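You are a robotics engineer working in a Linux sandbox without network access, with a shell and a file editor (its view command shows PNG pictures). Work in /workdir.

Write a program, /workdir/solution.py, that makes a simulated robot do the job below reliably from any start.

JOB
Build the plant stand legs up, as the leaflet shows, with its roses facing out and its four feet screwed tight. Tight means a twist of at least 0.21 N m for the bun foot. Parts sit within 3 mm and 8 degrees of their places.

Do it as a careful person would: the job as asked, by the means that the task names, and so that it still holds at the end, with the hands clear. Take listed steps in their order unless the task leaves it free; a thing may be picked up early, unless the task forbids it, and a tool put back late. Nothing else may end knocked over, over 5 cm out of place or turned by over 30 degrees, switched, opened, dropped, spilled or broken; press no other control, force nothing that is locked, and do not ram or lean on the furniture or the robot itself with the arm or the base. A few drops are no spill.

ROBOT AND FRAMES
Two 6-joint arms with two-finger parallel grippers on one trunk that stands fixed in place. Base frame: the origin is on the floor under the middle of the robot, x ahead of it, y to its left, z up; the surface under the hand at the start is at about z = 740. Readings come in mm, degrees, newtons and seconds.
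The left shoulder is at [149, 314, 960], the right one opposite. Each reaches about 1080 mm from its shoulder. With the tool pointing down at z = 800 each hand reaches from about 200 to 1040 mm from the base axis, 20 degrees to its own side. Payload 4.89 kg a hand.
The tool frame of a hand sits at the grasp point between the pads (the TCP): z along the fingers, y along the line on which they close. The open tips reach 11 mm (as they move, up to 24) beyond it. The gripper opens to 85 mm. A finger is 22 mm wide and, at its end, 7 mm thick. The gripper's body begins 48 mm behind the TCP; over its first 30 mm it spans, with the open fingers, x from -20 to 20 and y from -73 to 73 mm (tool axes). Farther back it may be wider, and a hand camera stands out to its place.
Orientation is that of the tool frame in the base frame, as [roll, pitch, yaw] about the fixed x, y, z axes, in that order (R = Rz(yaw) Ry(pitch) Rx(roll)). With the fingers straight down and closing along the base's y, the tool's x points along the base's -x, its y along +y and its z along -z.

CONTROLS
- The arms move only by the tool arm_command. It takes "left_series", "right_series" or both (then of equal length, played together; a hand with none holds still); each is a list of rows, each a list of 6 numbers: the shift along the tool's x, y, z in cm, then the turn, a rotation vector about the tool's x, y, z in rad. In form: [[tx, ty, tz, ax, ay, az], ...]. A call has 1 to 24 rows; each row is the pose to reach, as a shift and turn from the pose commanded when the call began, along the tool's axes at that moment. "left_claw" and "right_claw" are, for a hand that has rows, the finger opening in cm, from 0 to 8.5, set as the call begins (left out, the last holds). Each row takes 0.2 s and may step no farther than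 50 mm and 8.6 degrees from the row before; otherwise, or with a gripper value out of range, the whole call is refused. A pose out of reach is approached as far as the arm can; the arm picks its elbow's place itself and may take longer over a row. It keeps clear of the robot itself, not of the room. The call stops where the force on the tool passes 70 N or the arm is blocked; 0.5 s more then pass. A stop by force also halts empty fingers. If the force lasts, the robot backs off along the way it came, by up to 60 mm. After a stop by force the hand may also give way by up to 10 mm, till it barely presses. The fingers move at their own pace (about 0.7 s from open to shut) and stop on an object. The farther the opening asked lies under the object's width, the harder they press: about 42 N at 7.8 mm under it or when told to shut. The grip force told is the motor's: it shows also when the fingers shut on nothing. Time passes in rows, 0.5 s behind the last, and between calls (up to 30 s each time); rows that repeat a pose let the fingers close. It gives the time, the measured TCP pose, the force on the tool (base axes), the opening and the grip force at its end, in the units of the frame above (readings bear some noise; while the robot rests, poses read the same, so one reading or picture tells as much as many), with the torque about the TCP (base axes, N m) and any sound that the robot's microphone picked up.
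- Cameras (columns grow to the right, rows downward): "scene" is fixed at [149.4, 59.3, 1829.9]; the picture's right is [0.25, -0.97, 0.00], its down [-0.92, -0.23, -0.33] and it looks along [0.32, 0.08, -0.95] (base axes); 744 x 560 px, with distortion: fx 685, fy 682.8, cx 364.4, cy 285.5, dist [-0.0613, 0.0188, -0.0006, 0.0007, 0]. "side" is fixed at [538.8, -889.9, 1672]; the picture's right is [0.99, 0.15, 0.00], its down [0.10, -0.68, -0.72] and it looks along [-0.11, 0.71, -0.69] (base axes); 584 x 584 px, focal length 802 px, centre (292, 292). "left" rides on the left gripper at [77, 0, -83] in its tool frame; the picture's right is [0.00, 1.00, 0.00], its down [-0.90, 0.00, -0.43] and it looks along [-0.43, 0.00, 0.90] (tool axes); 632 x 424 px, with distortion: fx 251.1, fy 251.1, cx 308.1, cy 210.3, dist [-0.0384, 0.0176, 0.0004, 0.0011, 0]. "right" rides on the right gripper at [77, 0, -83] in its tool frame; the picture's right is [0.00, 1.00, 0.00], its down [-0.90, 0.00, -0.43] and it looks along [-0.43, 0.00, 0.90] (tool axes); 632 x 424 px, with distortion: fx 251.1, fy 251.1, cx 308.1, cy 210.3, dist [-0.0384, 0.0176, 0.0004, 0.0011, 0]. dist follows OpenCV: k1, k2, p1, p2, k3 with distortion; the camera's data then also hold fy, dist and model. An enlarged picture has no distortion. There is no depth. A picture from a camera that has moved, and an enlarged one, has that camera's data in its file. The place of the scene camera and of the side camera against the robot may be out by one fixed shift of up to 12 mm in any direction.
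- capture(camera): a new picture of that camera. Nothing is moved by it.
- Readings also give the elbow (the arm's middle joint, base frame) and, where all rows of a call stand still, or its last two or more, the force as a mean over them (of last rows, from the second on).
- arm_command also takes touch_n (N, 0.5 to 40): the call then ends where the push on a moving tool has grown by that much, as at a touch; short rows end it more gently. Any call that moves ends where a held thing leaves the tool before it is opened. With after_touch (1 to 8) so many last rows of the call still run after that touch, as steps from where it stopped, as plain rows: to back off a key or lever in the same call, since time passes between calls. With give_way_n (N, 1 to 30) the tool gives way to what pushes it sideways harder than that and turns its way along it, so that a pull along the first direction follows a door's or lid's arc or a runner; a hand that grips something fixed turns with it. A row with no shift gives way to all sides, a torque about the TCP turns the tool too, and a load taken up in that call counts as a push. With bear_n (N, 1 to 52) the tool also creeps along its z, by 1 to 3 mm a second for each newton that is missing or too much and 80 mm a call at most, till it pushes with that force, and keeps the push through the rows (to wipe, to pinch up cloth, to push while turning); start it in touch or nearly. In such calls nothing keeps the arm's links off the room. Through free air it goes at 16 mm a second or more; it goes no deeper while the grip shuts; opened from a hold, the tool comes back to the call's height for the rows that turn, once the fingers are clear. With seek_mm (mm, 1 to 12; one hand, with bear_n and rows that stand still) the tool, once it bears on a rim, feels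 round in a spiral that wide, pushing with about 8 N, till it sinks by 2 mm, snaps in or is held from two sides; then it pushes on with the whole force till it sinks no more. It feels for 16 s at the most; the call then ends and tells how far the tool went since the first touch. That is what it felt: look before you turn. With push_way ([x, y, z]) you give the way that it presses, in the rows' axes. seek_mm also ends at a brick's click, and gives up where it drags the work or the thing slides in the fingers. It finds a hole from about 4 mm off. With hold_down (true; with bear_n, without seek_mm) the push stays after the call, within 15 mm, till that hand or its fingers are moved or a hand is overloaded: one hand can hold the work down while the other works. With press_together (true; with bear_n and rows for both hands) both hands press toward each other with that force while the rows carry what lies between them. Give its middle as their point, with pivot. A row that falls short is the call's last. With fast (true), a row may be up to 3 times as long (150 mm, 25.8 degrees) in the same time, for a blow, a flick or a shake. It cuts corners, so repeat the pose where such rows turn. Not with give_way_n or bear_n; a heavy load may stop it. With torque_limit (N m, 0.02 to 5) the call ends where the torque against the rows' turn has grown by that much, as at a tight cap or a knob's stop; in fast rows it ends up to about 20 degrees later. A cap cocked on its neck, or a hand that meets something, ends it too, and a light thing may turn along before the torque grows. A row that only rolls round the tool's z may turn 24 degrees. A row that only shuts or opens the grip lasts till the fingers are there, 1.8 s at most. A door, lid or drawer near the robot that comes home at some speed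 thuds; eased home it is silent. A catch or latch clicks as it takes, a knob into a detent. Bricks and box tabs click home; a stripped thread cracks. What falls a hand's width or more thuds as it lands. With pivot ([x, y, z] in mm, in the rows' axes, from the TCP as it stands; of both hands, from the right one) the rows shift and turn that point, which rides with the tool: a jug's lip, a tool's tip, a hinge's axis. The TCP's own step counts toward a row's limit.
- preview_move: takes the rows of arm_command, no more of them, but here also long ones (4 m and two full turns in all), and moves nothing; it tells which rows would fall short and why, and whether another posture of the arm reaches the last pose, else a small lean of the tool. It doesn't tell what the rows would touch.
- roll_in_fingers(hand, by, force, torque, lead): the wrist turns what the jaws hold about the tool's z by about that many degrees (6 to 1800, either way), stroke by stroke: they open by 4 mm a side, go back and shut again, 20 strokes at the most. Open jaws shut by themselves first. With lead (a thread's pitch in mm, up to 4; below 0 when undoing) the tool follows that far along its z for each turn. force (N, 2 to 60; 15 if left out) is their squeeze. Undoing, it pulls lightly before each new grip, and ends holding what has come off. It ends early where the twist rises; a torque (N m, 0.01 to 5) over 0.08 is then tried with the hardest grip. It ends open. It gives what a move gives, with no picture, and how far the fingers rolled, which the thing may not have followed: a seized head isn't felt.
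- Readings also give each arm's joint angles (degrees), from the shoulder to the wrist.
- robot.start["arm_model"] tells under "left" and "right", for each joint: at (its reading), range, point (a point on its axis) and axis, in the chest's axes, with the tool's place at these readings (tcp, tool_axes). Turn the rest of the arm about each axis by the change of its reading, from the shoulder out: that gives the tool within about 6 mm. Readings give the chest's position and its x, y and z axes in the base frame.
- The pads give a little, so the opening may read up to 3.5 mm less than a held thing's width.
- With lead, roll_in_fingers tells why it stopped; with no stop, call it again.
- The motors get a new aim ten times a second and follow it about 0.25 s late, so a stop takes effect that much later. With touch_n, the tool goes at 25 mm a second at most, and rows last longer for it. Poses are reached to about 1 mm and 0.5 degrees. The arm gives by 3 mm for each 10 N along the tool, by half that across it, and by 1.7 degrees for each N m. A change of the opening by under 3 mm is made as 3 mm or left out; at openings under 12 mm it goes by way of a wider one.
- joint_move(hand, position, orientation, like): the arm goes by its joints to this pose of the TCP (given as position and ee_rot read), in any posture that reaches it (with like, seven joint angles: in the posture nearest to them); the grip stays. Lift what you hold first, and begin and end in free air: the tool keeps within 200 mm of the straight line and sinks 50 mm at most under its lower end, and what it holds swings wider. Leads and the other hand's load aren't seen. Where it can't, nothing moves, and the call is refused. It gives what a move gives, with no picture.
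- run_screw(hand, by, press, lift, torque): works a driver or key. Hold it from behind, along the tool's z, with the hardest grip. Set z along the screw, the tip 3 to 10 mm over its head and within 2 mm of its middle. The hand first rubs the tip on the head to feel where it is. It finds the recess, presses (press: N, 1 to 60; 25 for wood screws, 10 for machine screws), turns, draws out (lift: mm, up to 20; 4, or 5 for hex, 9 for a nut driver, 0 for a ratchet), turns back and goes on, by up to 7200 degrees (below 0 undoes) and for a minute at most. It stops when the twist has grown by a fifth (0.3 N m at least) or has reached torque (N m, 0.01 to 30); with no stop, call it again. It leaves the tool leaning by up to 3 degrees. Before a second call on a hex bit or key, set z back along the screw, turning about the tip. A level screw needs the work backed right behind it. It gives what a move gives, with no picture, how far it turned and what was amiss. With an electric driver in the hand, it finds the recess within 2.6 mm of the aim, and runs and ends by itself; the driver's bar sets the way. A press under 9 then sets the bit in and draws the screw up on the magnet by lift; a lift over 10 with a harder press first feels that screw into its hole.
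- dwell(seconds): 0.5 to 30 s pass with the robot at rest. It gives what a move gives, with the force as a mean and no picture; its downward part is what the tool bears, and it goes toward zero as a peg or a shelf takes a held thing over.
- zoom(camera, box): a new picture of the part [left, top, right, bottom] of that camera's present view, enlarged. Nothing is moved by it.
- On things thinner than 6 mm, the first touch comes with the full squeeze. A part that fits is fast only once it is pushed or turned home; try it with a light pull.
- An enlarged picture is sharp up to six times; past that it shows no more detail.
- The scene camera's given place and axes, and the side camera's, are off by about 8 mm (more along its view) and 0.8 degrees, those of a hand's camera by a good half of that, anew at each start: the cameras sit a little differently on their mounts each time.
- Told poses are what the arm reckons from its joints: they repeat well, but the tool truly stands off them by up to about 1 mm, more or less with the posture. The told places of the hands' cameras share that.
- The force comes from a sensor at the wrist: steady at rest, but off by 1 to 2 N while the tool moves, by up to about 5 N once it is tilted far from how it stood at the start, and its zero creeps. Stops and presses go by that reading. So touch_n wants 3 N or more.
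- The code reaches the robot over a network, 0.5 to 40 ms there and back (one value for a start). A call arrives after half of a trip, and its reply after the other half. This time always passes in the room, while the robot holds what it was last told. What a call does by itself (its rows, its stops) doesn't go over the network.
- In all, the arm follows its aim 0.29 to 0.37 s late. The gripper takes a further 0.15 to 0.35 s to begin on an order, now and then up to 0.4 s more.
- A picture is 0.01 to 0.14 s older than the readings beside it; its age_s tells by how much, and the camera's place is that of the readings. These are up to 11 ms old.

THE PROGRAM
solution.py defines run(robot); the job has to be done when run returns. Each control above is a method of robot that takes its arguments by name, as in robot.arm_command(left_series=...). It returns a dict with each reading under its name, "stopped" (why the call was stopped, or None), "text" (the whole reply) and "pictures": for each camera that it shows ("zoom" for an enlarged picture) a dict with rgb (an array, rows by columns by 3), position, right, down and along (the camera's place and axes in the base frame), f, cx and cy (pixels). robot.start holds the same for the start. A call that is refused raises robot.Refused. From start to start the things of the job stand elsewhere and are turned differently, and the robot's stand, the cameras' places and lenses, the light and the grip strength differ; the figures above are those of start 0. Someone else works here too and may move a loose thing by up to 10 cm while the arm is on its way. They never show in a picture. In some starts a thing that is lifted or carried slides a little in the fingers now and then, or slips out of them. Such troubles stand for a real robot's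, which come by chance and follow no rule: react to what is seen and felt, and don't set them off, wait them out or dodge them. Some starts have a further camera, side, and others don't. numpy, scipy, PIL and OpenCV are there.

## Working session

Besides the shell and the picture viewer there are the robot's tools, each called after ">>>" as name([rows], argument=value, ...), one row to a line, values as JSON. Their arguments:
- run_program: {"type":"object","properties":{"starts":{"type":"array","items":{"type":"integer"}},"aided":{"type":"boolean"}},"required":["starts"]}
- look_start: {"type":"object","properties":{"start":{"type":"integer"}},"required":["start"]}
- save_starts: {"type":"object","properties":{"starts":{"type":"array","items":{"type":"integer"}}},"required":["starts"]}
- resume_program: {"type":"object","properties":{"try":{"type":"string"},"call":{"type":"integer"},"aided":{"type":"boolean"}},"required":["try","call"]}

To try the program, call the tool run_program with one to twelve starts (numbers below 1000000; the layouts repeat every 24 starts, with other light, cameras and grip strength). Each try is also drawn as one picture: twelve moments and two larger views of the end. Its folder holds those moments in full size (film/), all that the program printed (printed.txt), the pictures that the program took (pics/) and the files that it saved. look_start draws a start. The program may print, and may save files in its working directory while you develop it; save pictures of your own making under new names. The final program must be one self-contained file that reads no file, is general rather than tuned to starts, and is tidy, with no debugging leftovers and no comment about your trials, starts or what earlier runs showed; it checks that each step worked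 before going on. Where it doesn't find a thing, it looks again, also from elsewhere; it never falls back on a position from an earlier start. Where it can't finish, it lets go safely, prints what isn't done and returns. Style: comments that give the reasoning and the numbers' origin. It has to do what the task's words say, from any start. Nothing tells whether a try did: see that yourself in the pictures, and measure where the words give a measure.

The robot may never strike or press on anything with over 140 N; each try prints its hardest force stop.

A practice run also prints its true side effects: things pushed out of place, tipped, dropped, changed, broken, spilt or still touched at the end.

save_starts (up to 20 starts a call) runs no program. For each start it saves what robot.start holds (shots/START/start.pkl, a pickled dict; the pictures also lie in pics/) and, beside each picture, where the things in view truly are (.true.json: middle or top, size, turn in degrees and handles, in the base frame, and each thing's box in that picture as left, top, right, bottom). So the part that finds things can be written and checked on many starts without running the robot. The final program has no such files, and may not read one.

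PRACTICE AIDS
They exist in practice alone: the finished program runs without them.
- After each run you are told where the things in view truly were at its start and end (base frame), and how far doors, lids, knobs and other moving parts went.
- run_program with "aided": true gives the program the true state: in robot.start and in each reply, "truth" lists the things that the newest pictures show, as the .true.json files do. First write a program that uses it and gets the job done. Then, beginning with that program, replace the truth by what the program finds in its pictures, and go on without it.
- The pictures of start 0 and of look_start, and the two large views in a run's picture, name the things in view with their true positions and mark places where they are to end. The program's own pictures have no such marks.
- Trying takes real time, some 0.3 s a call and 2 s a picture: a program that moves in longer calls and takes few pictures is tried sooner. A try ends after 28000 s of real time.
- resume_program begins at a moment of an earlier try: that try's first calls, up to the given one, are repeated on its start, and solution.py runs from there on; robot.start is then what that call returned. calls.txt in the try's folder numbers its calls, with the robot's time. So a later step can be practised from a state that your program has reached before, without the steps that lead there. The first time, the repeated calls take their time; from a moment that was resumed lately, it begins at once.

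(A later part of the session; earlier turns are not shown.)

```bash
cd /workdir; cat src/75_plan.py src/70_site.py
```

```text
# ---------------------------------------------------------------- choosing how to grip

HOVER = 60.0        # the hand stops this far over a grip; it clears the pegs and every part's top
SIGHT = 45.0        # with a part this far over a rod, the hand's camera sees the tip past it
SPARE = 16.0        # the fingers open this much wider than the part
LEAST_GAP = -2.0    # as a last resort the hand may use up this much of the obstacles' margins
NO_ARM = np.array([[0, 0, -1e4, 0]])


def raised(T, height):
    return shift(z=height) @ T


class Hold:
    """A way to grip a part: the tool's pose in the part's frame, the width between the pads, a cost."""

    def __init__(self, tool, width, cost, spare=SPARE):
        self.tool, self.width, self.cost, self.opening = tool, width, cost, width + spare
        # Fingers that shut farther than this are empty; a block taken by its corners may turn to two thirds of that width.
        self.least = 0.55 * width
        # This gives the full squeeze, yet fingers that lose their part don't close on a rod.
        self.shut = max(self.least - 4, 0)


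def holds(width, frames, rows):
    """Each row gives x and z of the point between the fingertips, the hand's lean, and the cost."""
    return [Hold(frame @ hand_pose((x, 0, z), 0, lean) @ shift(z=-tip_reach(width)), width, cost)
            for x, z, lean, cost in rows for frame in frames]


def both_ways(*rows):
    return [(sign * x, z, sign * lean, cost) for x, z, lean, cost in rows for sign in (1, -1)]


# Parts are taken deep, so that one that slides is still held; blocks and aprons then slide home on their own.
# A block goes far down its rod, so the hand leans to let the rod pass between palm and camera, or behind the plug.
# An apron is taken off its middle, which puts the nearer rod's tip in the nook under the camera's stalk.
# A rail is taken beside its notch, the camera over one hole. The steep leans serve for far and fallen parts.
HOLDS = {
    BLOCKS: holds(32, turns(90), [(-4, 9, -20, 0), (-4, 22, -20, 5), (-3, 14, 40, 5), (-5, 18, 55, 9), (5, 18, -60, 9), (0, 7, 0, 1),
                                  (-2, 9, 20, 2), (4, 14, -40, 3), (4, 24, -70, 9)] + both_ways((5, 27, 30, 12), (5, 26, 45, 13))),
    APRONS: holds(14, turns(180), [(22, 13, 0, 0), (22, 25, 0, 5), (0, 13, 0, 1), (-22, 13, 0, 2)] + both_ways(
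        (-4, 20, 25, 3), (-8, 18, 45, 6), (42, 20, 0, 7), (38, 20, 25, 8), (35, 18, 45, 9), (35, 22, 62, 10))),
    LEGS: holds(27, [LEVEL], [(0, 57, 0, 0)] + both_ways((-6, 62, 20, 2), (-9, 62, 32, 3), (-12, 62, 45, 4), (-9, 66, 75, 9), *(
        (x, z + dz, lean, cost + abs(dz) / 7) for dz in (0, -20, 20) for x, z, lean, cost in
        ((-4, 58, 45, 5), (-6, 52, 60, 6), (-9, 45, 90, 3), (-6, 40, 120, 5), (-4, 34, 135, 6))))),
    RAILS: holds(20, [LEVEL, RAIL_FLIP], [(28, 2.5, 0, 0), (-28, 2.5, 0, 2)] + both_ways(
        (24, 6.6, 25, 4), (-24, 6.6, 25, 4), (24, 9.8, 45, 8), (-24, 9.8, 45, 8), (55, 2.5, 0, 6), (55, 6.6, 25, 10))),
    FEET: holds(32, [LEVEL], [(0, 3.5, 0, 0)] + both_ways(
        (-2.6, 6, 20, 2), (-3.5, 8.3, 32, 3), (-4.5, 10.3, 45, 4), (-5, 12, 57, 6), (-5, 13, 66, 8), (-9, 13, 90, 4), (-4.5, 16, 135, 6))),
}
# Heights over its seat at which a part may be let go; an apron is still 12 mm in its slots at the last.
EARLY = dict.fromkeys((BLOCKS, APRONS), np.arange(0, 29, 3.5))


# Where no usual hold fits, the pads may meet a part anywhere between these two points.
SPINES = {BLOCKS: [(0, 0, 12), (0, 0, 29)], APRONS: [(-46, 0, 19.5), (46, 0, 19.5)], LEGS: [(0, 0, 15), (0, 0, 80)],
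          RAILS: [(-100, 0, 6), (100, 0, 6)], FEET: [(0, 0, 12), (0, 0, 15)]}


class Grip:
    """One hand at a part that has a given pose.

    The hand comes and goes through the offsets in `out`; it lets go `early` above that pose.
    """

    def __init__(self, hand, hold, pose, out=(HOVER * UP,), early=0.0):
        self.hand, self.hold, self.pose, self.out, self.early = hand, hold, pose, list(out), early
        self.tool, self.cost = pose @ hold.tool, 0.0

    def way(self, stride=22.0):
        """Tool poses from the grip outward."""
        steps = [0 * UP]
        for offset in self.out:
            steps += list(np.linspace(steps[-1], offset, int(np.ceil(norm(offset - steps[-1]) / stride)) + 1)[1:])
        return [shift(*step) @ self.tool for step in steps]


def free_grip(hand, part, numbers, lift):
    """A grip from five numbers between -1 and 1, with a first lift straight up; the fingers always close level."""
    along, side, lean, deep, across = numbers
    a, b = apply(part.pose, SPINES[part.kind])
    # Something long that lies flat has to be taken across; a block may be taken by its corners.
    side = heading(b - a) + 180 * (side < 0) if norm((b - a)[:2]) > 40 else 200 * side
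    tool = hand_pose((a + b + along * (b - a)) / 2, side, 72 * lean)
    width = 2 * round(np.ptp(apply(part.pose, part.shape.hull) @ tool[:3, 1]) / 2)
    # The fingertips reach 4 to 14 mm past that point, and it stays 5 mm inside the pads' edges.
    tool = tool @ shift(6 * across, 0, 9 + 5 * deep - tip_reach(width))
    cost = abs(across) + 1.5 * (1 - deep) + abs(lean) + 0.02 * norm((b - a)[:2]) * abs(along)
    return Grip(hand, Hold(inverse(part.pose) @ tool, width, cost, 10), part.pose, [lift * UP] * (lift > 0))


class Planner:
    """Chooses hands and grips for the site as it is now; each check is made once."""

    def __init__(self, rig, site):
        self.rig, self.site = rig, site
        self.known = {}

    def _room(self, hand, without):
        return Room(self.rig.arms[hand], self.site.solids(*without), NO_ARM)

    @staticmethod
    def _gaps(room, grip, enough):
        """The open hand's gap to each obstacle on the way to a grip, and the joint angles there; None if out of reach."""
        Q = []
        for T in grip.way():
            Q.append(room.arm.solve(raised(T, grip.early)))
            if Q[-1] is None:
                return None, None
        Q, skin = np.array(Q), hand_skin(grip.hold.opening)
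        gaps = room.gaps(Q[:1], skin, enough)[0]
        if gaps.min() > -5 and len(Q) > 1:
            gaps = np.minimum(gaps, room.gaps(Q[1:], skin, enough).min(0))
        return gaps, Q

    def _best(self, hand, hold, poses, without, rise, early=0.0):
        """The cheapest of these poses for a hand to grip at, coming straight down from that height, or None."""
        room = self._room(hand, without)
        grips = []
        # With the camera toward the shoulder the wrist is in the middle of its range; try those first.
        for pose in sorted(poses, key=lambda T: (T @ hold.tool)[:3, 0] @ unit(T[:3, 3] - room.arm.shoulder)):
            grip = Grip(hand, hold, pose, [(rise - early) * UP], early)
            tilt = np.degrees(np.arccos(np.clip(-grip.tool[2, 2], -1, 1)))
            gaps, Q = self._gaps(room, grip, 8.0) if tilt < 77 and abs(grip.tool[2, 1]) < 0.3 else (None, None)
            if gaps is not None and gaps.min() > 0.5:
                gaps = np.minimum(gaps, room.gaps(Q[:1], hand_skin(hold.width), 8.0)[0])
            if gaps is not None and gaps.min() > 0.5:
                # The arm needs play for corrections; fingertips close over the bench are no fault.
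                strain = 0.5 * np.sum(8 - gaps[1:]) + 0.3 * max(15 - room.arm.play(Q), 0) + 0.005 * abs(Q[0, 5])
                grip.cost = strain + 0.03 * tilt + 0.1 * early
                grips.append(grip)
                if strain < 1.5 * len(grips):
                    break
        return min(grips, key=lambda g: g.cost, default=None)

    def squeeze_in(self, part, *without):
        """Search all ways of pinching a part for the one with most room; gives that room and the grip."""
        def room_at(grip):
            gaps, Q = self._gaps(room, grip, 12.0)
            if gaps is None:
                # Lead the search toward poses with the wrist nearer to the shoulder.
                return -100 - 0.1 * norm(apply(grip.tool, [0, 0, -room.arm.tool]) - shoulder), 0.0
            # The part itself and the bench only have to be missed, also as the tips swing forward in shutting.
            return min(gaps[2:].min(), 12 + 12 * min(gaps[:2].min() - 2, 0)), room.arm.play(Q)

        def fault(numbers):
            grip = free_grip(hand, part, numbers, lift)
            gap, play = room_at(grip)
            return grip.hold.cost - gap - 0.2 * min(play, 12)

        best, lift = (-np.inf, None), self.site.lift_needed(part, part.pose)
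        for hand in sorted(HANDS, key=lambda h: norm(self.rig.arms[h].shoulder - part.middle)):
            room = Room(self.rig.arms[hand], [part.solid(0.0)] + self.site.solids(part, *without), NO_ARM)
            shoulder = room.arm.shoulder
            if best[0] > 6 or norm(shoulder - part.middle) > room.arm.reach:
                break
            numbers = differential_evolution(fault, [(-1, 1)] * 5, strategy="randtobest1bin", popsize=30, maxiter=40, tol=0,
                                             recombination=0.9, polish=False, seed=int(self.rig.reading["time"])).x
            grip = free_grip(hand, part, numbers, lift)
            # The way out is the freest, for hand and part, of straight up, eight slanting ones and straight back.
            ways = [apply(turn("z", a), [r, 0, max(HOVER, lift + 20)]) for r, a in [(0, 0)] + [(45, a) for a in range(0, 360, 45)]]
            ways = [Grip(hand, grip.hold, part.pose, grip.out + [end]) for end in ways + [lift * UP - 120 * grip.tool[:3, 2]]]
            around, load = self._room(hand, (part, *without)), apply(inverse(grip.hold.tool), part.kind.skin)
            grip = max(ways, key=lambda g: room_at(g)[0] + min(around.gap_along(g.way(12)[1 + 2 * len(grip.out):], load), 2)
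                       + 0.3 * around.gap_along(g.way()[-1:], hand_skin(g.hold.opening), 20.0))
            best = max(best, (room_at(grip)[0], grip), key=lambda b: b[0])
        return best

    def _once(self, key, work):
            self.known[key] = work()

    def on_bench(self, hand, hold, part, pose, *without):
        """A grip on a part that rests at this pose, or None."""
        def work():
            rise = max(HOVER, self.site.lift_needed(part, pose))
            grip = self._best(hand, hold, [pose @ S for S in SAME[part.kind]], (part, *without), rise)
            if grip:
                grip.cost += 5 * part.mishaps.count((hand, hold))
            return grip
        return self._once((hand, hold, part, pose.tobytes(), without), work)

    def on_stand(self, hand, hold, kind, seat):
        """A grip with which a part goes to this seat, or None."""
        def work():
            pose = self.site.stand.pose @ seat
            poses, rise = [pose @ S for S in SAME[kind] if S[2, 2] > 0], ROD_TIP + SIGHT - seat_height(kind, seat)
            if kind is FEET and hold.tool[2, 2] > -0.999:
                # A foot is screwed on by the wrist, so the hand has to be on its axis.
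                return None
            grips = (self._best(hand, hold, poses, (), rise, early) for early in EARLY.get(kind, [0])[::2])
            return min(itertools.islice(filter(None, grips), 2), key=lambda g: g.cost, default=None)
        return self._once((hand, hold, seat.tobytes()), work)

    def finishes(self, hand, hold, kind, seats):
        grips = [(self.on_stand(hand, hold, kind, seat), seat) for seat in seats]
        return min((g for g in grips if g[0]), key=lambda g: g[0].cost, default=None)

    def direct(self, parts, seats, busy):
        """The cheapest way from the bench straight to a seat: (part, pick, put, seat), or None."""
        best, least = None, np.inf
        for hold, hand in itertools.product(sorted(HOLDS[parts[0].kind], key=lambda h: h.cost), HANDS):
            cost = hold.cost + 3 * (hand != busy)
            for part in parts:
                pick = cost < least and self.on_bench(hand, hold, part, part.pose)
                put = pick and cost + pick.cost < least and self.finishes(hand, hold, part.kind, seats)
                if put and cost + pick.cost + put[0].cost < least:
                    best, least = (part, pick, *put), cost + pick.cost + put[0].cost
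        return best

    def picks(self, part, *without):
        grips = [self.on_bench(hand, hold, part, part.pose, *without) for hold in HOLDS[part.kind] for hand in HANDS]
        return sorted(filter(None, grips), key=lambda g: g.cost + g.hold.cost)

    def resting_places(self, part, tilts):
        """Poses in which a part can be set down on the bare bench, the better places first."""
        for spot, tilt in itertools.product(self.site.free_spots(part)[:14], tilts):
            round_here = part.kind in (LEGS, FEET) and abs(tilt[2, 2]) > 0.9
            for yaw in [LEVEL] if round_here else turns(30):
                if self.site.has_room(part, spot @ yaw @ tilt):
                    yield spot @ yaw @ tilt

    def set_down(self, part, picks, tilts, useful):
        """A way to a place on the bench at which `useful` gives a cost: (part, pick, put, None), or None."""
        best, least, found = None, np.inf, 0
        for pose in self.resting_places(part, tilts):
            for pick in picks[:6]:
                put = self.on_bench(pick.hand, pick.hold, part, pose)
                if put:
                    cost = pick.hold.cost + pick.cost + put.cost + useful(pose)
                    found += cost < np.inf
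                    if cost < least:
                        best, least = (part, pick, put, None), cost
                    break
            if found >= 8:
                break
        return best

    def regrip(self, part, seats):
        """A move after which the part can go straight to a seat; else one that leaves it nearer to upright."""
        kind, picks = part.kind, self.picks(part)
        if not picks:
            return None
        ends = [(hold.cost + put[0].cost, hand, hold) for hold in HOLDS[kind] for hand in HANDS
                for put in [self.finishes(hand, hold, kind, seats)] if put]
        ends.sort(key=lambda end: end[0])

        def finishing(pose):
            return next((cost + grip.cost for cost, hand, hold in ends
                         for grip in [self.on_bench(hand, hold, part, pose)] if grip), np.inf)

        upright, as_it_is = kind.resting(seats[0]), kind.resting(part.pose)
        lying = [tilts[0] for tilts, _ in kind.rests if abs(tilts[0][2, 2]) < 0.5 and part.pose[2, 2] < -0.5]
        for tilts in ([upright], [as_it_is], lying):
            plan = self.set_down(part, picks, tilts, finishing)
            if plan:
                return plan
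        return self.set_down(part, picks, lying, lambda pose: 0.0)

    def fetch(self, part, keep_from=(), depth=2):
        """A move that brings a part out into the open, or that first takes away a neighbour in the way of that."""
        picks, neighbours = self.picks(part), self.site.neighbours(part)
        if not picks:
            gap, pick = self.squeeze_in(part)
            wider, freer = self.squeeze_in(part, *neighbours) if gap < 6 and depth else (gap, pick)
            for other in neighbours if wider > max(gap + 2, LEAST_GAP) else ():
                in_the_way = self._gaps(Room(self.rig.arms[freer.hand], [other.solid(2.5)], NO_ARM), freer, 12.0)[0][0] < min(wider, 6)
                plan = in_the_way and self.fetch(other, (part, *keep_from), depth - 1)
                if plan:
                    return plan
            picks = [pick] if gap > LEAST_GAP else []

        def openness(pose):
            # In the open the plainest hold works, and the part is well away from where it was in the way.
            if any(norm(pose[:3, 3] - other.middle) < 180 for other in (part, *keep_from)):
                return np.inf
            return min((grip.cost for hand in HANDS for grip in [self.on_bench(hand, HOLDS[part.kind][0], part, pose)] if grip), default=20.0)

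        tilts = part.kind.nearest_rest(part.pose), part.kind.resting(part.pose)
        return picks and next(filter(None, (self.set_down(part, picks, [tilt], openness) for tilt in tilts)), None)

    def fetch_early(self):
        """A move for a part that no usual hold would reach any more past the finished stand, or None."""
        later = copy.copy(self.site)
        later.clutter = self.site.clutter + [(kind.shape, later.stand.pose @ seat, 1.5) for kind, seats, _ in STEPS for seat in seats]
        planner = Planner(self.rig, later)
        cut_off = (part for part in later.loose(*PARTS) if not any(
            planner.on_bench(hand, hold, part, part.pose, *later.neighbours(part)) for hold in HOLDS[part.kind] for hand in HANDS))
        return next(filter(None, map(self.fetch, cut_off)), None)

    def next_move(self, parts, seats, busy):
        def plans():
            yield from map(self.fetch, self.site.astray())
            yield not self.site.built_in() and self.fetch_early()
            yield self.direct(parts, seats, busy)
            yield from (self.regrip(part, seats) for part in parts)
            yield from map(self.fetch, parts)
        return next(filter(None, plans()), None)


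# ---------------------------------------------------------------- the leaflet's steps
# Seats are poses in the top's frame.

def seat_height(kind, seat):
    return apply(seat, kind.shape.hull)[:, 2].min()


def at_corners(z):
    return [turn("z", a) @ shift(-ROD_PITCH, -ROD_PITCH, z) for a in (0, 90, 180, 270)]


RAIL_SEAT = BOARD + BLOCK_HEIGHT + LEG_HEIGHT
# Each step gives the kind of part, the seats that it may take, and how many go on.
STEPS = [
    (BLOCKS, at_corners(BOARD), 4),
    (APRONS, [turn("z", a) @ shift(0, -ROD_PITCH, BOARD) for a in (0, 90, 180, 270)], 4),
    (LEGS, at_corners(BOARD + BLOCK_HEIGHT), 4),
    (RAILS, [turn("z", a) @ shift(z=RAIL_SEAT) for a in (45, 135)], 1),
    (RAILS, [turn("z", a) @ shift(z=RAIL_SEAT) @ RAIL_FLIP for a in (45, 135)], 1),
    (FEET, at_corners(RAIL_SEAT + RAIL_HEIGHT), 4),
]


# ---------------------------------------------------------------- what is known of the work place

class Load:
    """A part in a hand: its pose in the tool's frame, the hold it was taken with, and the pose it rested in."""

    def __init__(self, part, hold, seated):
        self.part, self.hold, self.origin = part, hold, part.pose
        self.seated = self.taken = seated

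    def tool_for(self, pose):
        return pose @ inverse(self.seated)

    def slip(self):
        """How far the part has slid and tipped since it was gripped."""
        return apart(inverse(self.taken) @ PADS, inverse(self.seated) @ PADS)


class Site:
    """The bench and the things on it, as last seen."""

    def __init__(self, bench, loads):
        self.bench, self.loads, self.things = bench, loads, []
        self.clutter = [(UNKNOWN, bench, 10.0)]
        # Until the scene camera is calibrated, its shift and turn can put the walls this far off.
        self.doubt = 30.0
        # The cells of the bench that the pictures of the last survey showed.
        self.seen = None
        # Things that were not there when a hand came for them.
        self.refuted = []
        # Where the parts that are missing were last known to be.
        self.lost_at = []

    @property
    def stand(self):
        return self.of(TOP)[0]

    def of(self, kind):
        return [t for t in self.things if t.kind is kind]

    def loose(self, *kinds):
        return [t for t in self.things if t.kind in kinds and t.seat is None and t not in self.carried()]

    def carried(self):
        return [load.part for load in self.loads.values()]

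    def built_in(self):
        return [t for t in self.things if t.seat is not None]

    def missing(self):
        return {kind: kind.count - len(self.of(kind)) for kind in (PEGS, RACKS) + PARTS}

    def wanted(self):
        return [kind for kind in PARTS if self.missing()[kind]]

    def astray(self):
        """Loose parts that lie on the stand, or lean on something."""
        return [t for t in self.loose(*PARTS) if t.askew or self.on_stand(t.middle)]

    def forget_lost(self):
        self.lost_at += [t.middle for t in self.things if t.lost]
        self.things = [t for t in self.things if not t.lost]

    def solids(self, *without):
        """Everything that the arms keep clear of, each with a margin for how well its place is known."""
        solids = [(BENCH, self.bench, 1.0), (WALLS, self.bench, 1.0 + self.doubt), (BEYOND, self.bench, 5.0), (TRUNK, LEVEL, 10.0)]
        for thing in self.things:
            if thing not in without and thing not in self.carried():
                solids.append(thing.solid(1.5 if thing.kind is TOP or thing.seat is not None else 2.5))
        return solids + self.clutter

    def neighbours(self, part):
        return tuple(sorted((t for t in self.loose(*PARTS) if t is not part), key=lambda t: norm(t.middle - part.middle)))

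    def on_stand(self, point):
        return np.abs(apply(inverse(self.stand.pose), point)[:2]).max() < 100

    def lift_needed(self, part, pose):
        """How far a part has to rise straight up: off a rod, off its peg or out of its rack."""
        rods = apply(self.stand.pose, [(x, y, z) for x, y, _ in RODS for z in np.arange(BOARD, ROD_TIP + 1, 4)])
        if part.shape.distance(apply(inverse(pose), rods)).min() < 1:
            return rods[:, 2].max() + 20 - apply(pose, part.shape.hull)[:, 2].min()
        return {LEGS: 24, APRONS: 12}.get(part.kind, 0)

    def screens(self, thing):
        return screens(self.things, thing.middle, thing)

    def move_stand(self, T):
        self.stand.pose = T
        for part in self.built_in():
            part.pose = T @ part.place

    def stands_still(self, view, thing):
        """Whether a view shows a thing where it was last seen; None where it shows too little of it."""
        others = self.screens(thing)
        points = apply(thing.pose, thing.shape.hull)
        if view.pixel(thing.middle) > 1.5 or np.mean(view.clear(points) & in_sight(view.eye, points, others)) < 0.6:
            return None
        return fit([view], thing.shape, thing.pose, spreads([2, 2, 1], [0.3, 0.3, 2]), 3, others)[1] > 0.8 * thing.kind.least

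    def take_in(self, view, tumbled):
        """Forget the things that have left their places, and find the missing ones; gives the view laid flat."""
        top = TopView(view, self.bench)
        if not self.of(SHEET):
            self.things.append(find_leaflet(top))
        for thing in self.loose(PEGS, RACKS, *PARTS):
            if self.stands_still(view, thing) is False:
                self.things.remove(thing)
        for thing in self.things:
            if thing not in self.carried():
                top.blank(thing)
        find_things(top, (PEGS, RACKS), self.things, self.missing())
        find_things(top, PARTS, self.things, self.missing(), tumbled, self.refuted)
        return top

    def take_in_askew(self, tops, centre):
        """Find the missing parts that several views of one place show, however they lie."""
        for kind in self.wanted():
            thing = find_askew(tops, kind, centre, self.things)
            if thing:
                thing.askew = True
                self.things.append(thing)
                for top in tops:
                    top.blank(thing)

    def free_spots(self, part):
        """Frames on the bare bench with the room round them, the roomiest near the stand first."""
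        cells = grid(np.arange(40, BENCH_DEPTH - 40, 15.0), np.arange(-KIT_WIDTH + 40, -40, 15.0)).reshape(-1, 3)
        index = np.int32((cells[:, :2] - TopView.ORIGIN) / TopView.CELL)
        cells = cells[self.seen[index[:, 0], index[:, 1]]]
        points = apply(self.bench, cells) + [0, 0, 4]
        room = np.minimum.reduce([cells[:, 0]] + [shape.distance(apply(inverse(T), points))
                                                  for shape, T, _ in self.solids(part) if shape is not BENCH])
        merit = np.minimum(room, part.shape.radius + 55) - 0.06 * norm(points - self.stand.pose[:3, 3])
        spots = []
        for k in np.argsort(-merit):
            if room[k] > 32 and all(norm(points[k, :2] - T[:2, 3]) > 50 for T in spots):
                spots.append(self.bench @ shift(*cells[k]))
        return spots

    def has_room(self, part, T):
        """Whether a part at this pose is well on the bench and clear of everything else."""
        points = apply(T, part.kind.skin)
        return apply(inverse(self.bench), points)[:, 0].min() > 15 and all(
            shape.distance(apply(inverse(U), points)).min() > 14 for shape, U, _ in self.solids(part) if shape is not BENCH)
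```

```bash
cd /workdir; cat src/80_crew.py; cat src/25_parts.py
```

```text
# ---------------------------------------------------------------- getting about and looking

def other_hand(hand):
    return HANDS[hand == "left"]


class Crew:
    """Moves the two arms round the site and keeps the picture of it up to date."""

    def __init__(self, robot):
        self.rig = Rig(robot)
        self.site = Site(find_bench(self.rig.lenses["scene"]), self.rig.loads)
        eye, arms = self.rig.lenses["scene"].eye, self.rig.arms
        self.rests = {hand: rest_poses(arms[hand], arms[other_hand(hand)], self.site.bench, eye) for hand in HANDS}
        self.parked = {hand: False for hand in HANDS}

    def _room(self, hand, other_arm):
        return Room(self.rig.arms[hand], self.site.solids(), other_arm)

    def _skin(self, hand, opening):
        skin = hand_skin(round(max(opening or 0, self.rig.opening(hand)) / 4) * 4)
        if hand in self.site.loads:
            # Leave room for the part to slide down in the fingers on the way.
            load = self.site.loads[hand]
            points = apply(load.seated, load.part.kind.skin)
            skin = np.vstack([skin, points, points - 15 * self.rig.pose(hand)[2, :3]])
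        return skin

    def look(self, camera, T=None, bounds=None, border=8.0):
        """A new picture: the whole view, or enlarged round a box at pose T."""
        return self.rig.look(camera, None if T is None else apply(T, corners(bounds + [[-border], [border]])))

    def park(self, hand, keep_off=NO_ARM):
        """Take an arm to its best resting pose, of those that leave most room to these balls."""
        room, skin = self._room(hand, self.rig.balls(other_hand(hand))), self._skin(hand, None)
        free = [(T, q) for T, q in self.rests[hand] if room.gaps(q[None], skin).min() >= 8]
        free.sort(key=lambda rest: -min(ball_gap(room.arm.place(rest[1])[1][:, 6::2], keep_off)[0] // 25, 4))
        for thorough, (T, q) in itertools.chain(((False, rest) for rest in free[:16]), ((True, rest) for rest in free[:2])):
            way = room.route(self.rig.joints(hand), q, skin, thorough)
            if way:
                if apart(T, self.rig.pose(hand))[0] > 5:
                    self.rig.follow(hand, way, T)
                self.parked[hand] = True
                return
        raise Trouble(f"the {hand} arm finds no way to a resting pose")

    def travel(self, hand, goal, opening=None, below=0.0):
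        """Take a hand to a pose; the other arm makes way, also for a descent by `below` from there."""
        def gap_to(balls):
            return ball_gap(rig.balls(other)[None], balls.reshape(-1, 4))[0]

        rig, other, arm, skin = self.rig, other_hand(hand), self.rig.arms[hand], self._skin(hand, opening)
        if not self.parked[other]:
            self.park(other)
        q, lowest = arm.solve(goal), arm.solve(raised(goal, -below))
        way = q is not None and self._room(hand, NO_ARM).route(rig.joints(hand), q, skin)
        if way:
            marks = way + [q if lowest is None else lowest]
            swept = arm.place(np.vstack([np.linspace(a, b, 7) for a, b in zip(marks, marks[1:])]))[1][:, 6:]
            if gap_to(swept) < 50:
                self.park(other, swept[:, ::2].reshape(-1, 4))
            if gap_to(swept) < 30:
                way = gap_to(swept[-7:]) > 20 and self._room(hand, rig.balls(other)).route(rig.joints(hand), q, skin)
        if not way:
            raise Trouble(f"the {hand} arm finds no way")
        self.parked[hand] = False
        rig.follow(hand, way, goal, opening)

    def viewpoints(self, hand, point, distances, leans):
        """Tool poses, free and in reach, from which the hand's camera looks at a point."""
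        room, skin = self._room(hand, NO_ARM), hand_skin(85)
        poses = []
        for distance, lean, side in itertools.product(distances, leans, range(0, 360, 30)):
            T = hand_pose((0, 0, 0), side, lean)
            T = shift(*point - apply(T @ self.rig.seats[hand], [0, 0, distance])) @ T
            q = room.arm.solve(T)
            if q is not None and abs(q[5]) < 130 and room.gaps(q[None], skin).min() > 15:
                poses.append(T)
        return poses

    def views_round(self, hand, poses, count, T, bounds):
        """Pictures of a box at pose T, from some of these tool poses that differ as much as possible."""
        chosen = sorted(poses, key=lambda U: apart(U, self.rig.pose(hand))[1])[:1]
        while len(chosen) < min(count, len(poses)):
            chosen.append(max(poses, key=lambda U: min(apart(U, V)[1] + apart(U, V)[0] / 20 for V in chosen)))
        for tool in sorted(chosen, key=lambda U: self.rig.arms[hand].solve(U)[5]):
            self.travel(hand, tool, 85)
            yield self.look(hand, T, bounds, 35)

    def _views_of_stand(self, hand):
        middle = self.site.stand.pose[:3, 3] + [0, 0, 60]
        poses = self.viewpoints(hand, middle, (330,), (-15, 0, 20))
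        if len(poses) < 6:
            poses += self.viewpoints(hand, middle, (330, 420, 520), (10, 30))
        return self.views_round(hand, poses, 4, self.site.stand.pose, STAND.bounds)

    def calibrate(self):
        """Find the top, and with it how the three cameras truly sit."""
        rig, site = self.rig, self.site
        for hand in HANDS[::-1]:
            self.park(hand)
        whole = rig.look("scene")
        site.bench = find_bench(whole)
        site.clutter = [(UNKNOWN, site.bench, 10.0)]
        site.things = [find_top(whole, site.bench)]
        if site.stand.support < TOP.least:
            raise Trouble("the stand's top is not to be seen")
        views = [self.look("scene", site.stand.pose, STAND.bounds, 20)]
        views += [view for hand in HANDS for view in self._views_of_stand(hand)]
        height = TABLE_HEIGHT
        # The second round starts from the first one's mounts, and so takes in views that were fitted amiss.
        for reaches, least in (((32, 10, 4), 0.7), ((6,), 0.55)):
            seen = {}
            for view in views:
                T, view.slack = site.stand.pose, np.eye(4)
                for reach in reaches:
                    T, support = fit([view], STAND, T, spreads([15, 15, 8 if view is views[0] else 4], [0.5, 0.5, 1.5]), reach)
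                if support > least:
                    seen[view] = T
            by_hand = [T for view, T in seen.items() if view.camera in HANDS]
            if len(by_hand) < 2:
                raise Trouble("the hands' cameras don't find the stand's top")
            # Start from one common pose of the top; what a view disagrees by goes over into its camera's mount.
            things = [[STAND, shift(*np.mean(by_hand, 0)[:2, 3], height) @ turn("z", heading(by_hand[0][:3, 0]))]]
            for view, T in seen.items():
                view.slack = inverse(view.pose) @ things[0][1] @ inverse(T) @ view.pose
            doubts = {view.camera: spreads([4 if view.camera in HANDS else 12] * 3, [0.6] * 3) for view in seen}
            height = adjust_mounts(list(seen), things, rig.mounts, doubts, height)
            site.stand.pose = things[0][1]
        bench = raised(find_bench(whole), height - TABLE_HEIGHT)
        site.bench = fit([whole], BENCH, bench, lying_freedom(3, 0.3), 4, frame=bench @ shift(300, -400))[0]
        site.doubt = 0.0

    def find_stand_again(self, view):
        """Follow the stand if it has been moved."""
        site = self.site
        before = site.stand.pose
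        for start in (lambda: before, lambda: find_top(view, site.bench).pose):
            T = start()
            yaw = heading(before[:3, 0])
            site.move_stand(shift(*T[:2, 3], before[2, 3]) @ turn("z", yaw + wrap(heading(T[:3, 0]) - yaw, 90)))
            T, support = fit([view], STAND, site.stand.pose, lying_freedom(5, 3), 8, site.screens(site.stand))
            if support > TOP.least:
                site.move_stand(T)
                return
        site.move_stand(before)

    def survey(self, tumbled):
        """Look over the bench from above, and with the hands' cameras where something is still missing."""
        site = self.site
        for hand in HANDS:
            self.park(hand)
        view = self.rig.mosaic(np.vstack([kit_area(site.bench), kit_area(site.bench, z=100)]))
        self.find_stand_again(view)
        top = site.take_in(view, tumbled)
        site.seen, site.clutter = top.seen, find_clutter(top)
        if site.wanted():
            # A missing part may stand anywhere, so keep over the height of a leg, and higher over the stand.
            site.clutter += [(Shape(hidden=[box(0, BENCH_DEPTH, -KIT_WIDTH, 0, 0, LEG_HEIGHT + 10)]), site.bench, 5.0),
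                             (Shape(hidden=[box(-110, 110, -110, 110, 0, ROD_TIP + 35)]), site.stand.pose, 5.0)]
            try:
                self.search(top)
            finally:
                for part in site.loose(*PARTS):
                    top.blank(part)
                site.clutter = find_clutter(top)
        if not site.wanted():
            site.lost_at.clear()

    def inspect(self, point, count):
        """Views of a place on the bench from several sides, laid flat, till no part is missing any more."""
        site = self.site
        options = {hand: self.viewpoints(hand, point + 30 * UP, (330, 420), (0, 18) if count > 1 else (-15, 0)) for hand in HANDS}
        hand = max(HANDS, key=lambda h: len(options[h]) - 4 * self.parked[h])
        tops = []
        for view in self.views_round(hand, options[hand], count, shift(*point), box(-130, 130, -130, 130, 0, 60)):
            tops.append(site.take_in(view, True))
            site.seen |= tops[-1].seen
            if not site.wanted():
                break
        return tops

    def search(self, overhead):
        """Look for missing parts with the hands' cameras: near where they were lost, then all over, hidden places first."""
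        site = self.site
        cells = grid(np.array([120.0, 300.0, 480.0]), np.arange(-880.0, 0, 190)).reshape(-1, 3)
        unseen = cv2.blur(np.float32(~site.seen), (130, 130))[tuple(np.int32((cells[:, :2] - TopView.ORIGIN) / TopView.CELL).T)]
        unvisited = list(apply(site.bench, cells[np.argsort(-np.round(unseen, 1), kind="stable")]))
        suspects, checked = [], []
        for start in site.lost_at[::-1]:
            near = [p for p in overhead.suspects(site.wanted()) + [site.stand.pose[:3, 3]] if norm((p - start)[:2]) < 350]
            suspects += sorted(near, key=lambda p: norm(p - start)) + [np.r_[start[:2], site.bench[2, 3]]]
        while site.wanted() and (suspects or unvisited):
            if not suspects:
                suspects = [p for top in self.inspect(unvisited.pop(0), 1) for p in top.suspects(site.wanted())]
                continue
            point = suspects.pop(0)
            if len(checked) < 8 and all(norm(point - p) > 60 for p in checked):
                checked.append(point)
                tops = self.inspect(point, 4)
                if len(tops) > 1:
                    site.take_in_askew([overhead] + tops, point)

# ---------------------------------------------------------------- the kit
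# Sizes were measured in calibrated hand-camera pictures. Each frame has its origin in the middle of
# the underside, as the part stands in the finished piece.

ROD_PITCH = 72.0        # the rods stand this far from the top's middle, along both of its sides
BOARD, ROD_TIP = 16.0, 175.0
BLOCK_HEIGHT, APRON_HEIGHT, LEG_HEIGHT, RAIL_HEIGHT, FOOT_HEIGHT = 40.0, 39.0, 95.0, 12.0, 27.0
RAIL_HOLE = ROD_PITCH * 2 ** 0.5
CORNERS = [(-1, -1), (1, -1), (1, 1), (-1, 1)]

RODS = [(ROD_PITCH * x, ROD_PITCH * y, [(BOARD, 3), (ROD_TIP - 1, 3), (ROD_TIP, 2)]) for x, y in CORNERS]

STAND = Shape(
    boxes=[box(-100, 100, -100, 100, 0, BOARD)], turned=RODS,
    marks=[line_marks((90 * a[0], 90 * a[1], BOARD), (90 * b[0], 90 * b[1], BOARD), UP, 4)
           for a, b in zip(CORNERS, CORNERS[1:] + CORNERS[:1])]
    + [ring_marks(ROD_PITCH * x, ROD_PITCH * y, ROD_TIP, 2, 1, 10) for x, y in CORNERS],
    step=7, bevel=1.5)

# All of the stand but the bare pine of its face.
STAND_RIM = Shape(turned=RODS, hidden=[
    np.sort(apply(turn("z", a), box(-100, 100, 90, 100, 0, BOARD)), 0) for a in (0, 90, 180, 270)])

TIPS = Shape(
    turned=[(ROD_PITCH * x, ROD_PITCH * y, [(ROD_TIP - 40, 3), (ROD_TIP - 1, 3), (ROD_TIP, 2)]) for x, y in CORNERS],
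    marks=[ring_marks(ROD_PITCH * x, ROD_PITCH * y, ROD_TIP, 2, 1, 12) for x, y in CORNERS], step=1.5)

# The slots, 7.2 wide and 6 deep, open toward +x and +y.
BLOCK = Shape(
    boxes=[box(-16, 10, -16, 10, 0, 40), box(10, 16, -16, -3.6, 0, 40),
           box(-16, -3.6, 10, 16, 0, 40), box(3.6, 16, 3.6, 16, 0, 40)],
    marks=[ring_marks(0, 0, BLOCK_HEIGHT, 3.8, 1), ring_marks(0, 0, 0, 3.8, -1)], step=2)
SLOT_RIMS = Shape(hidden=BLOCK.boxes, marks=[
    line_marks((*a[::order], BLOCK_HEIGHT), (*b[::order], BLOCK_HEIGHT), UP, 0.8) for order in (1, -1)
    for a, b in (((10, -3), (10, 3)), ((11, -3.6), (15, -3.6)), ((11, 3.6), (15, 3.6)))])

# The rose and two rows of beads stand out on the side toward -y, where they blur the long edges.
APRON = Shape(
    boxes=[box(-55, 55, -6, 6, 0, APRON_HEIGHT), box(-60, 60, -3.1, 3.1, 0, APRON_HEIGHT)],
    hidden=[box(-53, 53, -8, -5, 0, 7), box(-53, 53, -8, -5, 32, APRON_HEIGHT), box(-30, 30, -10, -5, 11, 28)],
    marks=[line_marks((x, -2.5, z), (x, 2.5, z), facing * UP, 1) for x in (-54.5, 54.5) for z, facing in ((APRON_HEIGHT, 1), (0, -1))],
    step=2.5, bevel=0.8)
APRON_BODY = Shape(hidden=APRON.boxes[:1])

LEG = Shape(
    turned=[(0, 0, [(0, 13.6), (1.3, 15), (5.5, 15), (7, 14), (9, 15), (11.8, 15.4), (14.6, 15), (17.3, 13.8), (20, 15),
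                    (23, 15.4), (26, 14.8), (29, 13), (36, 14.3), (55, 13.3), (74, 11.7), (77, 10.8), (79.5, 12.4),
                    (82, 12.9), (84.5, 12.4), (87, 11), (93.7, 11), (95, 9.8)])],
    marks=[ring_marks(0, 0, LEG_HEIGHT, 3.9, 1), ring_marks(0, 0, 0, 3.9, -1)])

# The notch, half as deep as the rail, is on top.
RAIL = Shape(
    boxes=[box(-114, -10.3, -10, 10, 0, 12), box(10.3, 114, -10, 10, 0, 12), box(-10.3, 10.3, -10, 10, 0, 5.8)],
    marks=[ring_marks(side * RAIL_HOLE, 0, z, 3.8, facing)
           for side in (1, -1) for z, facing in ((RAIL_HEIGHT, 1), (0, -1))], step=4)

CROSS = Shape(boxes=[box(-114, 114, -10, 10, 0, 12), box(-10, 10, -114, 114, 0, 12)], step=4)

# The ring on top is the rim of the brown felt pad.
FOOT = Shape(
    turned=[(0, 0, [(0, 9.8), (3, 12.5), (8, 15.7), (17.5, 16.1), (21, 15.2), (24, 13.1), (26.5, 9.4)])],
    marks=[ring_marks(0, 0, 26.5, 8.1, 1, 30), ring_marks(0, 0, 0, 3.5, -1)], step=2.5)

# The two holders that the kit comes on: a board with pegs for legs, a rack with stops for aprons.
PEG_BOARD = Shape(boxes=[box(-60, 60, -60, 60, 0, 9)], step=5,
                  hidden=[box(-3, 3, -3, 3, 9, 31) + [36 * x, 36 * y, 0] for x, y in CORNERS])
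RACK = Shape(boxes=[box(-128.2, 128.2, -40, 40, 0, 6)], step=5,
             hidden=[box(-3, 3, -5, 5, 6, 16) + [x + 13 * side, 34 * y, 0] for x in (-105, -35, 35, 105) for side, y in CORNERS])

# An A3 sheet on a board; its frame has x along the lower edge and y up the sheet. It leans 30 degrees back.
LEAFLET = Shape(boxes=[box(-210.5, 210.5, 0, 301, -3, 0)], step=8)
LEAFLET_SLOPE = 60.0
EASEL = Shape(hidden=[box(-210.5, 210.5, 0, 301, -170, 0)])
```

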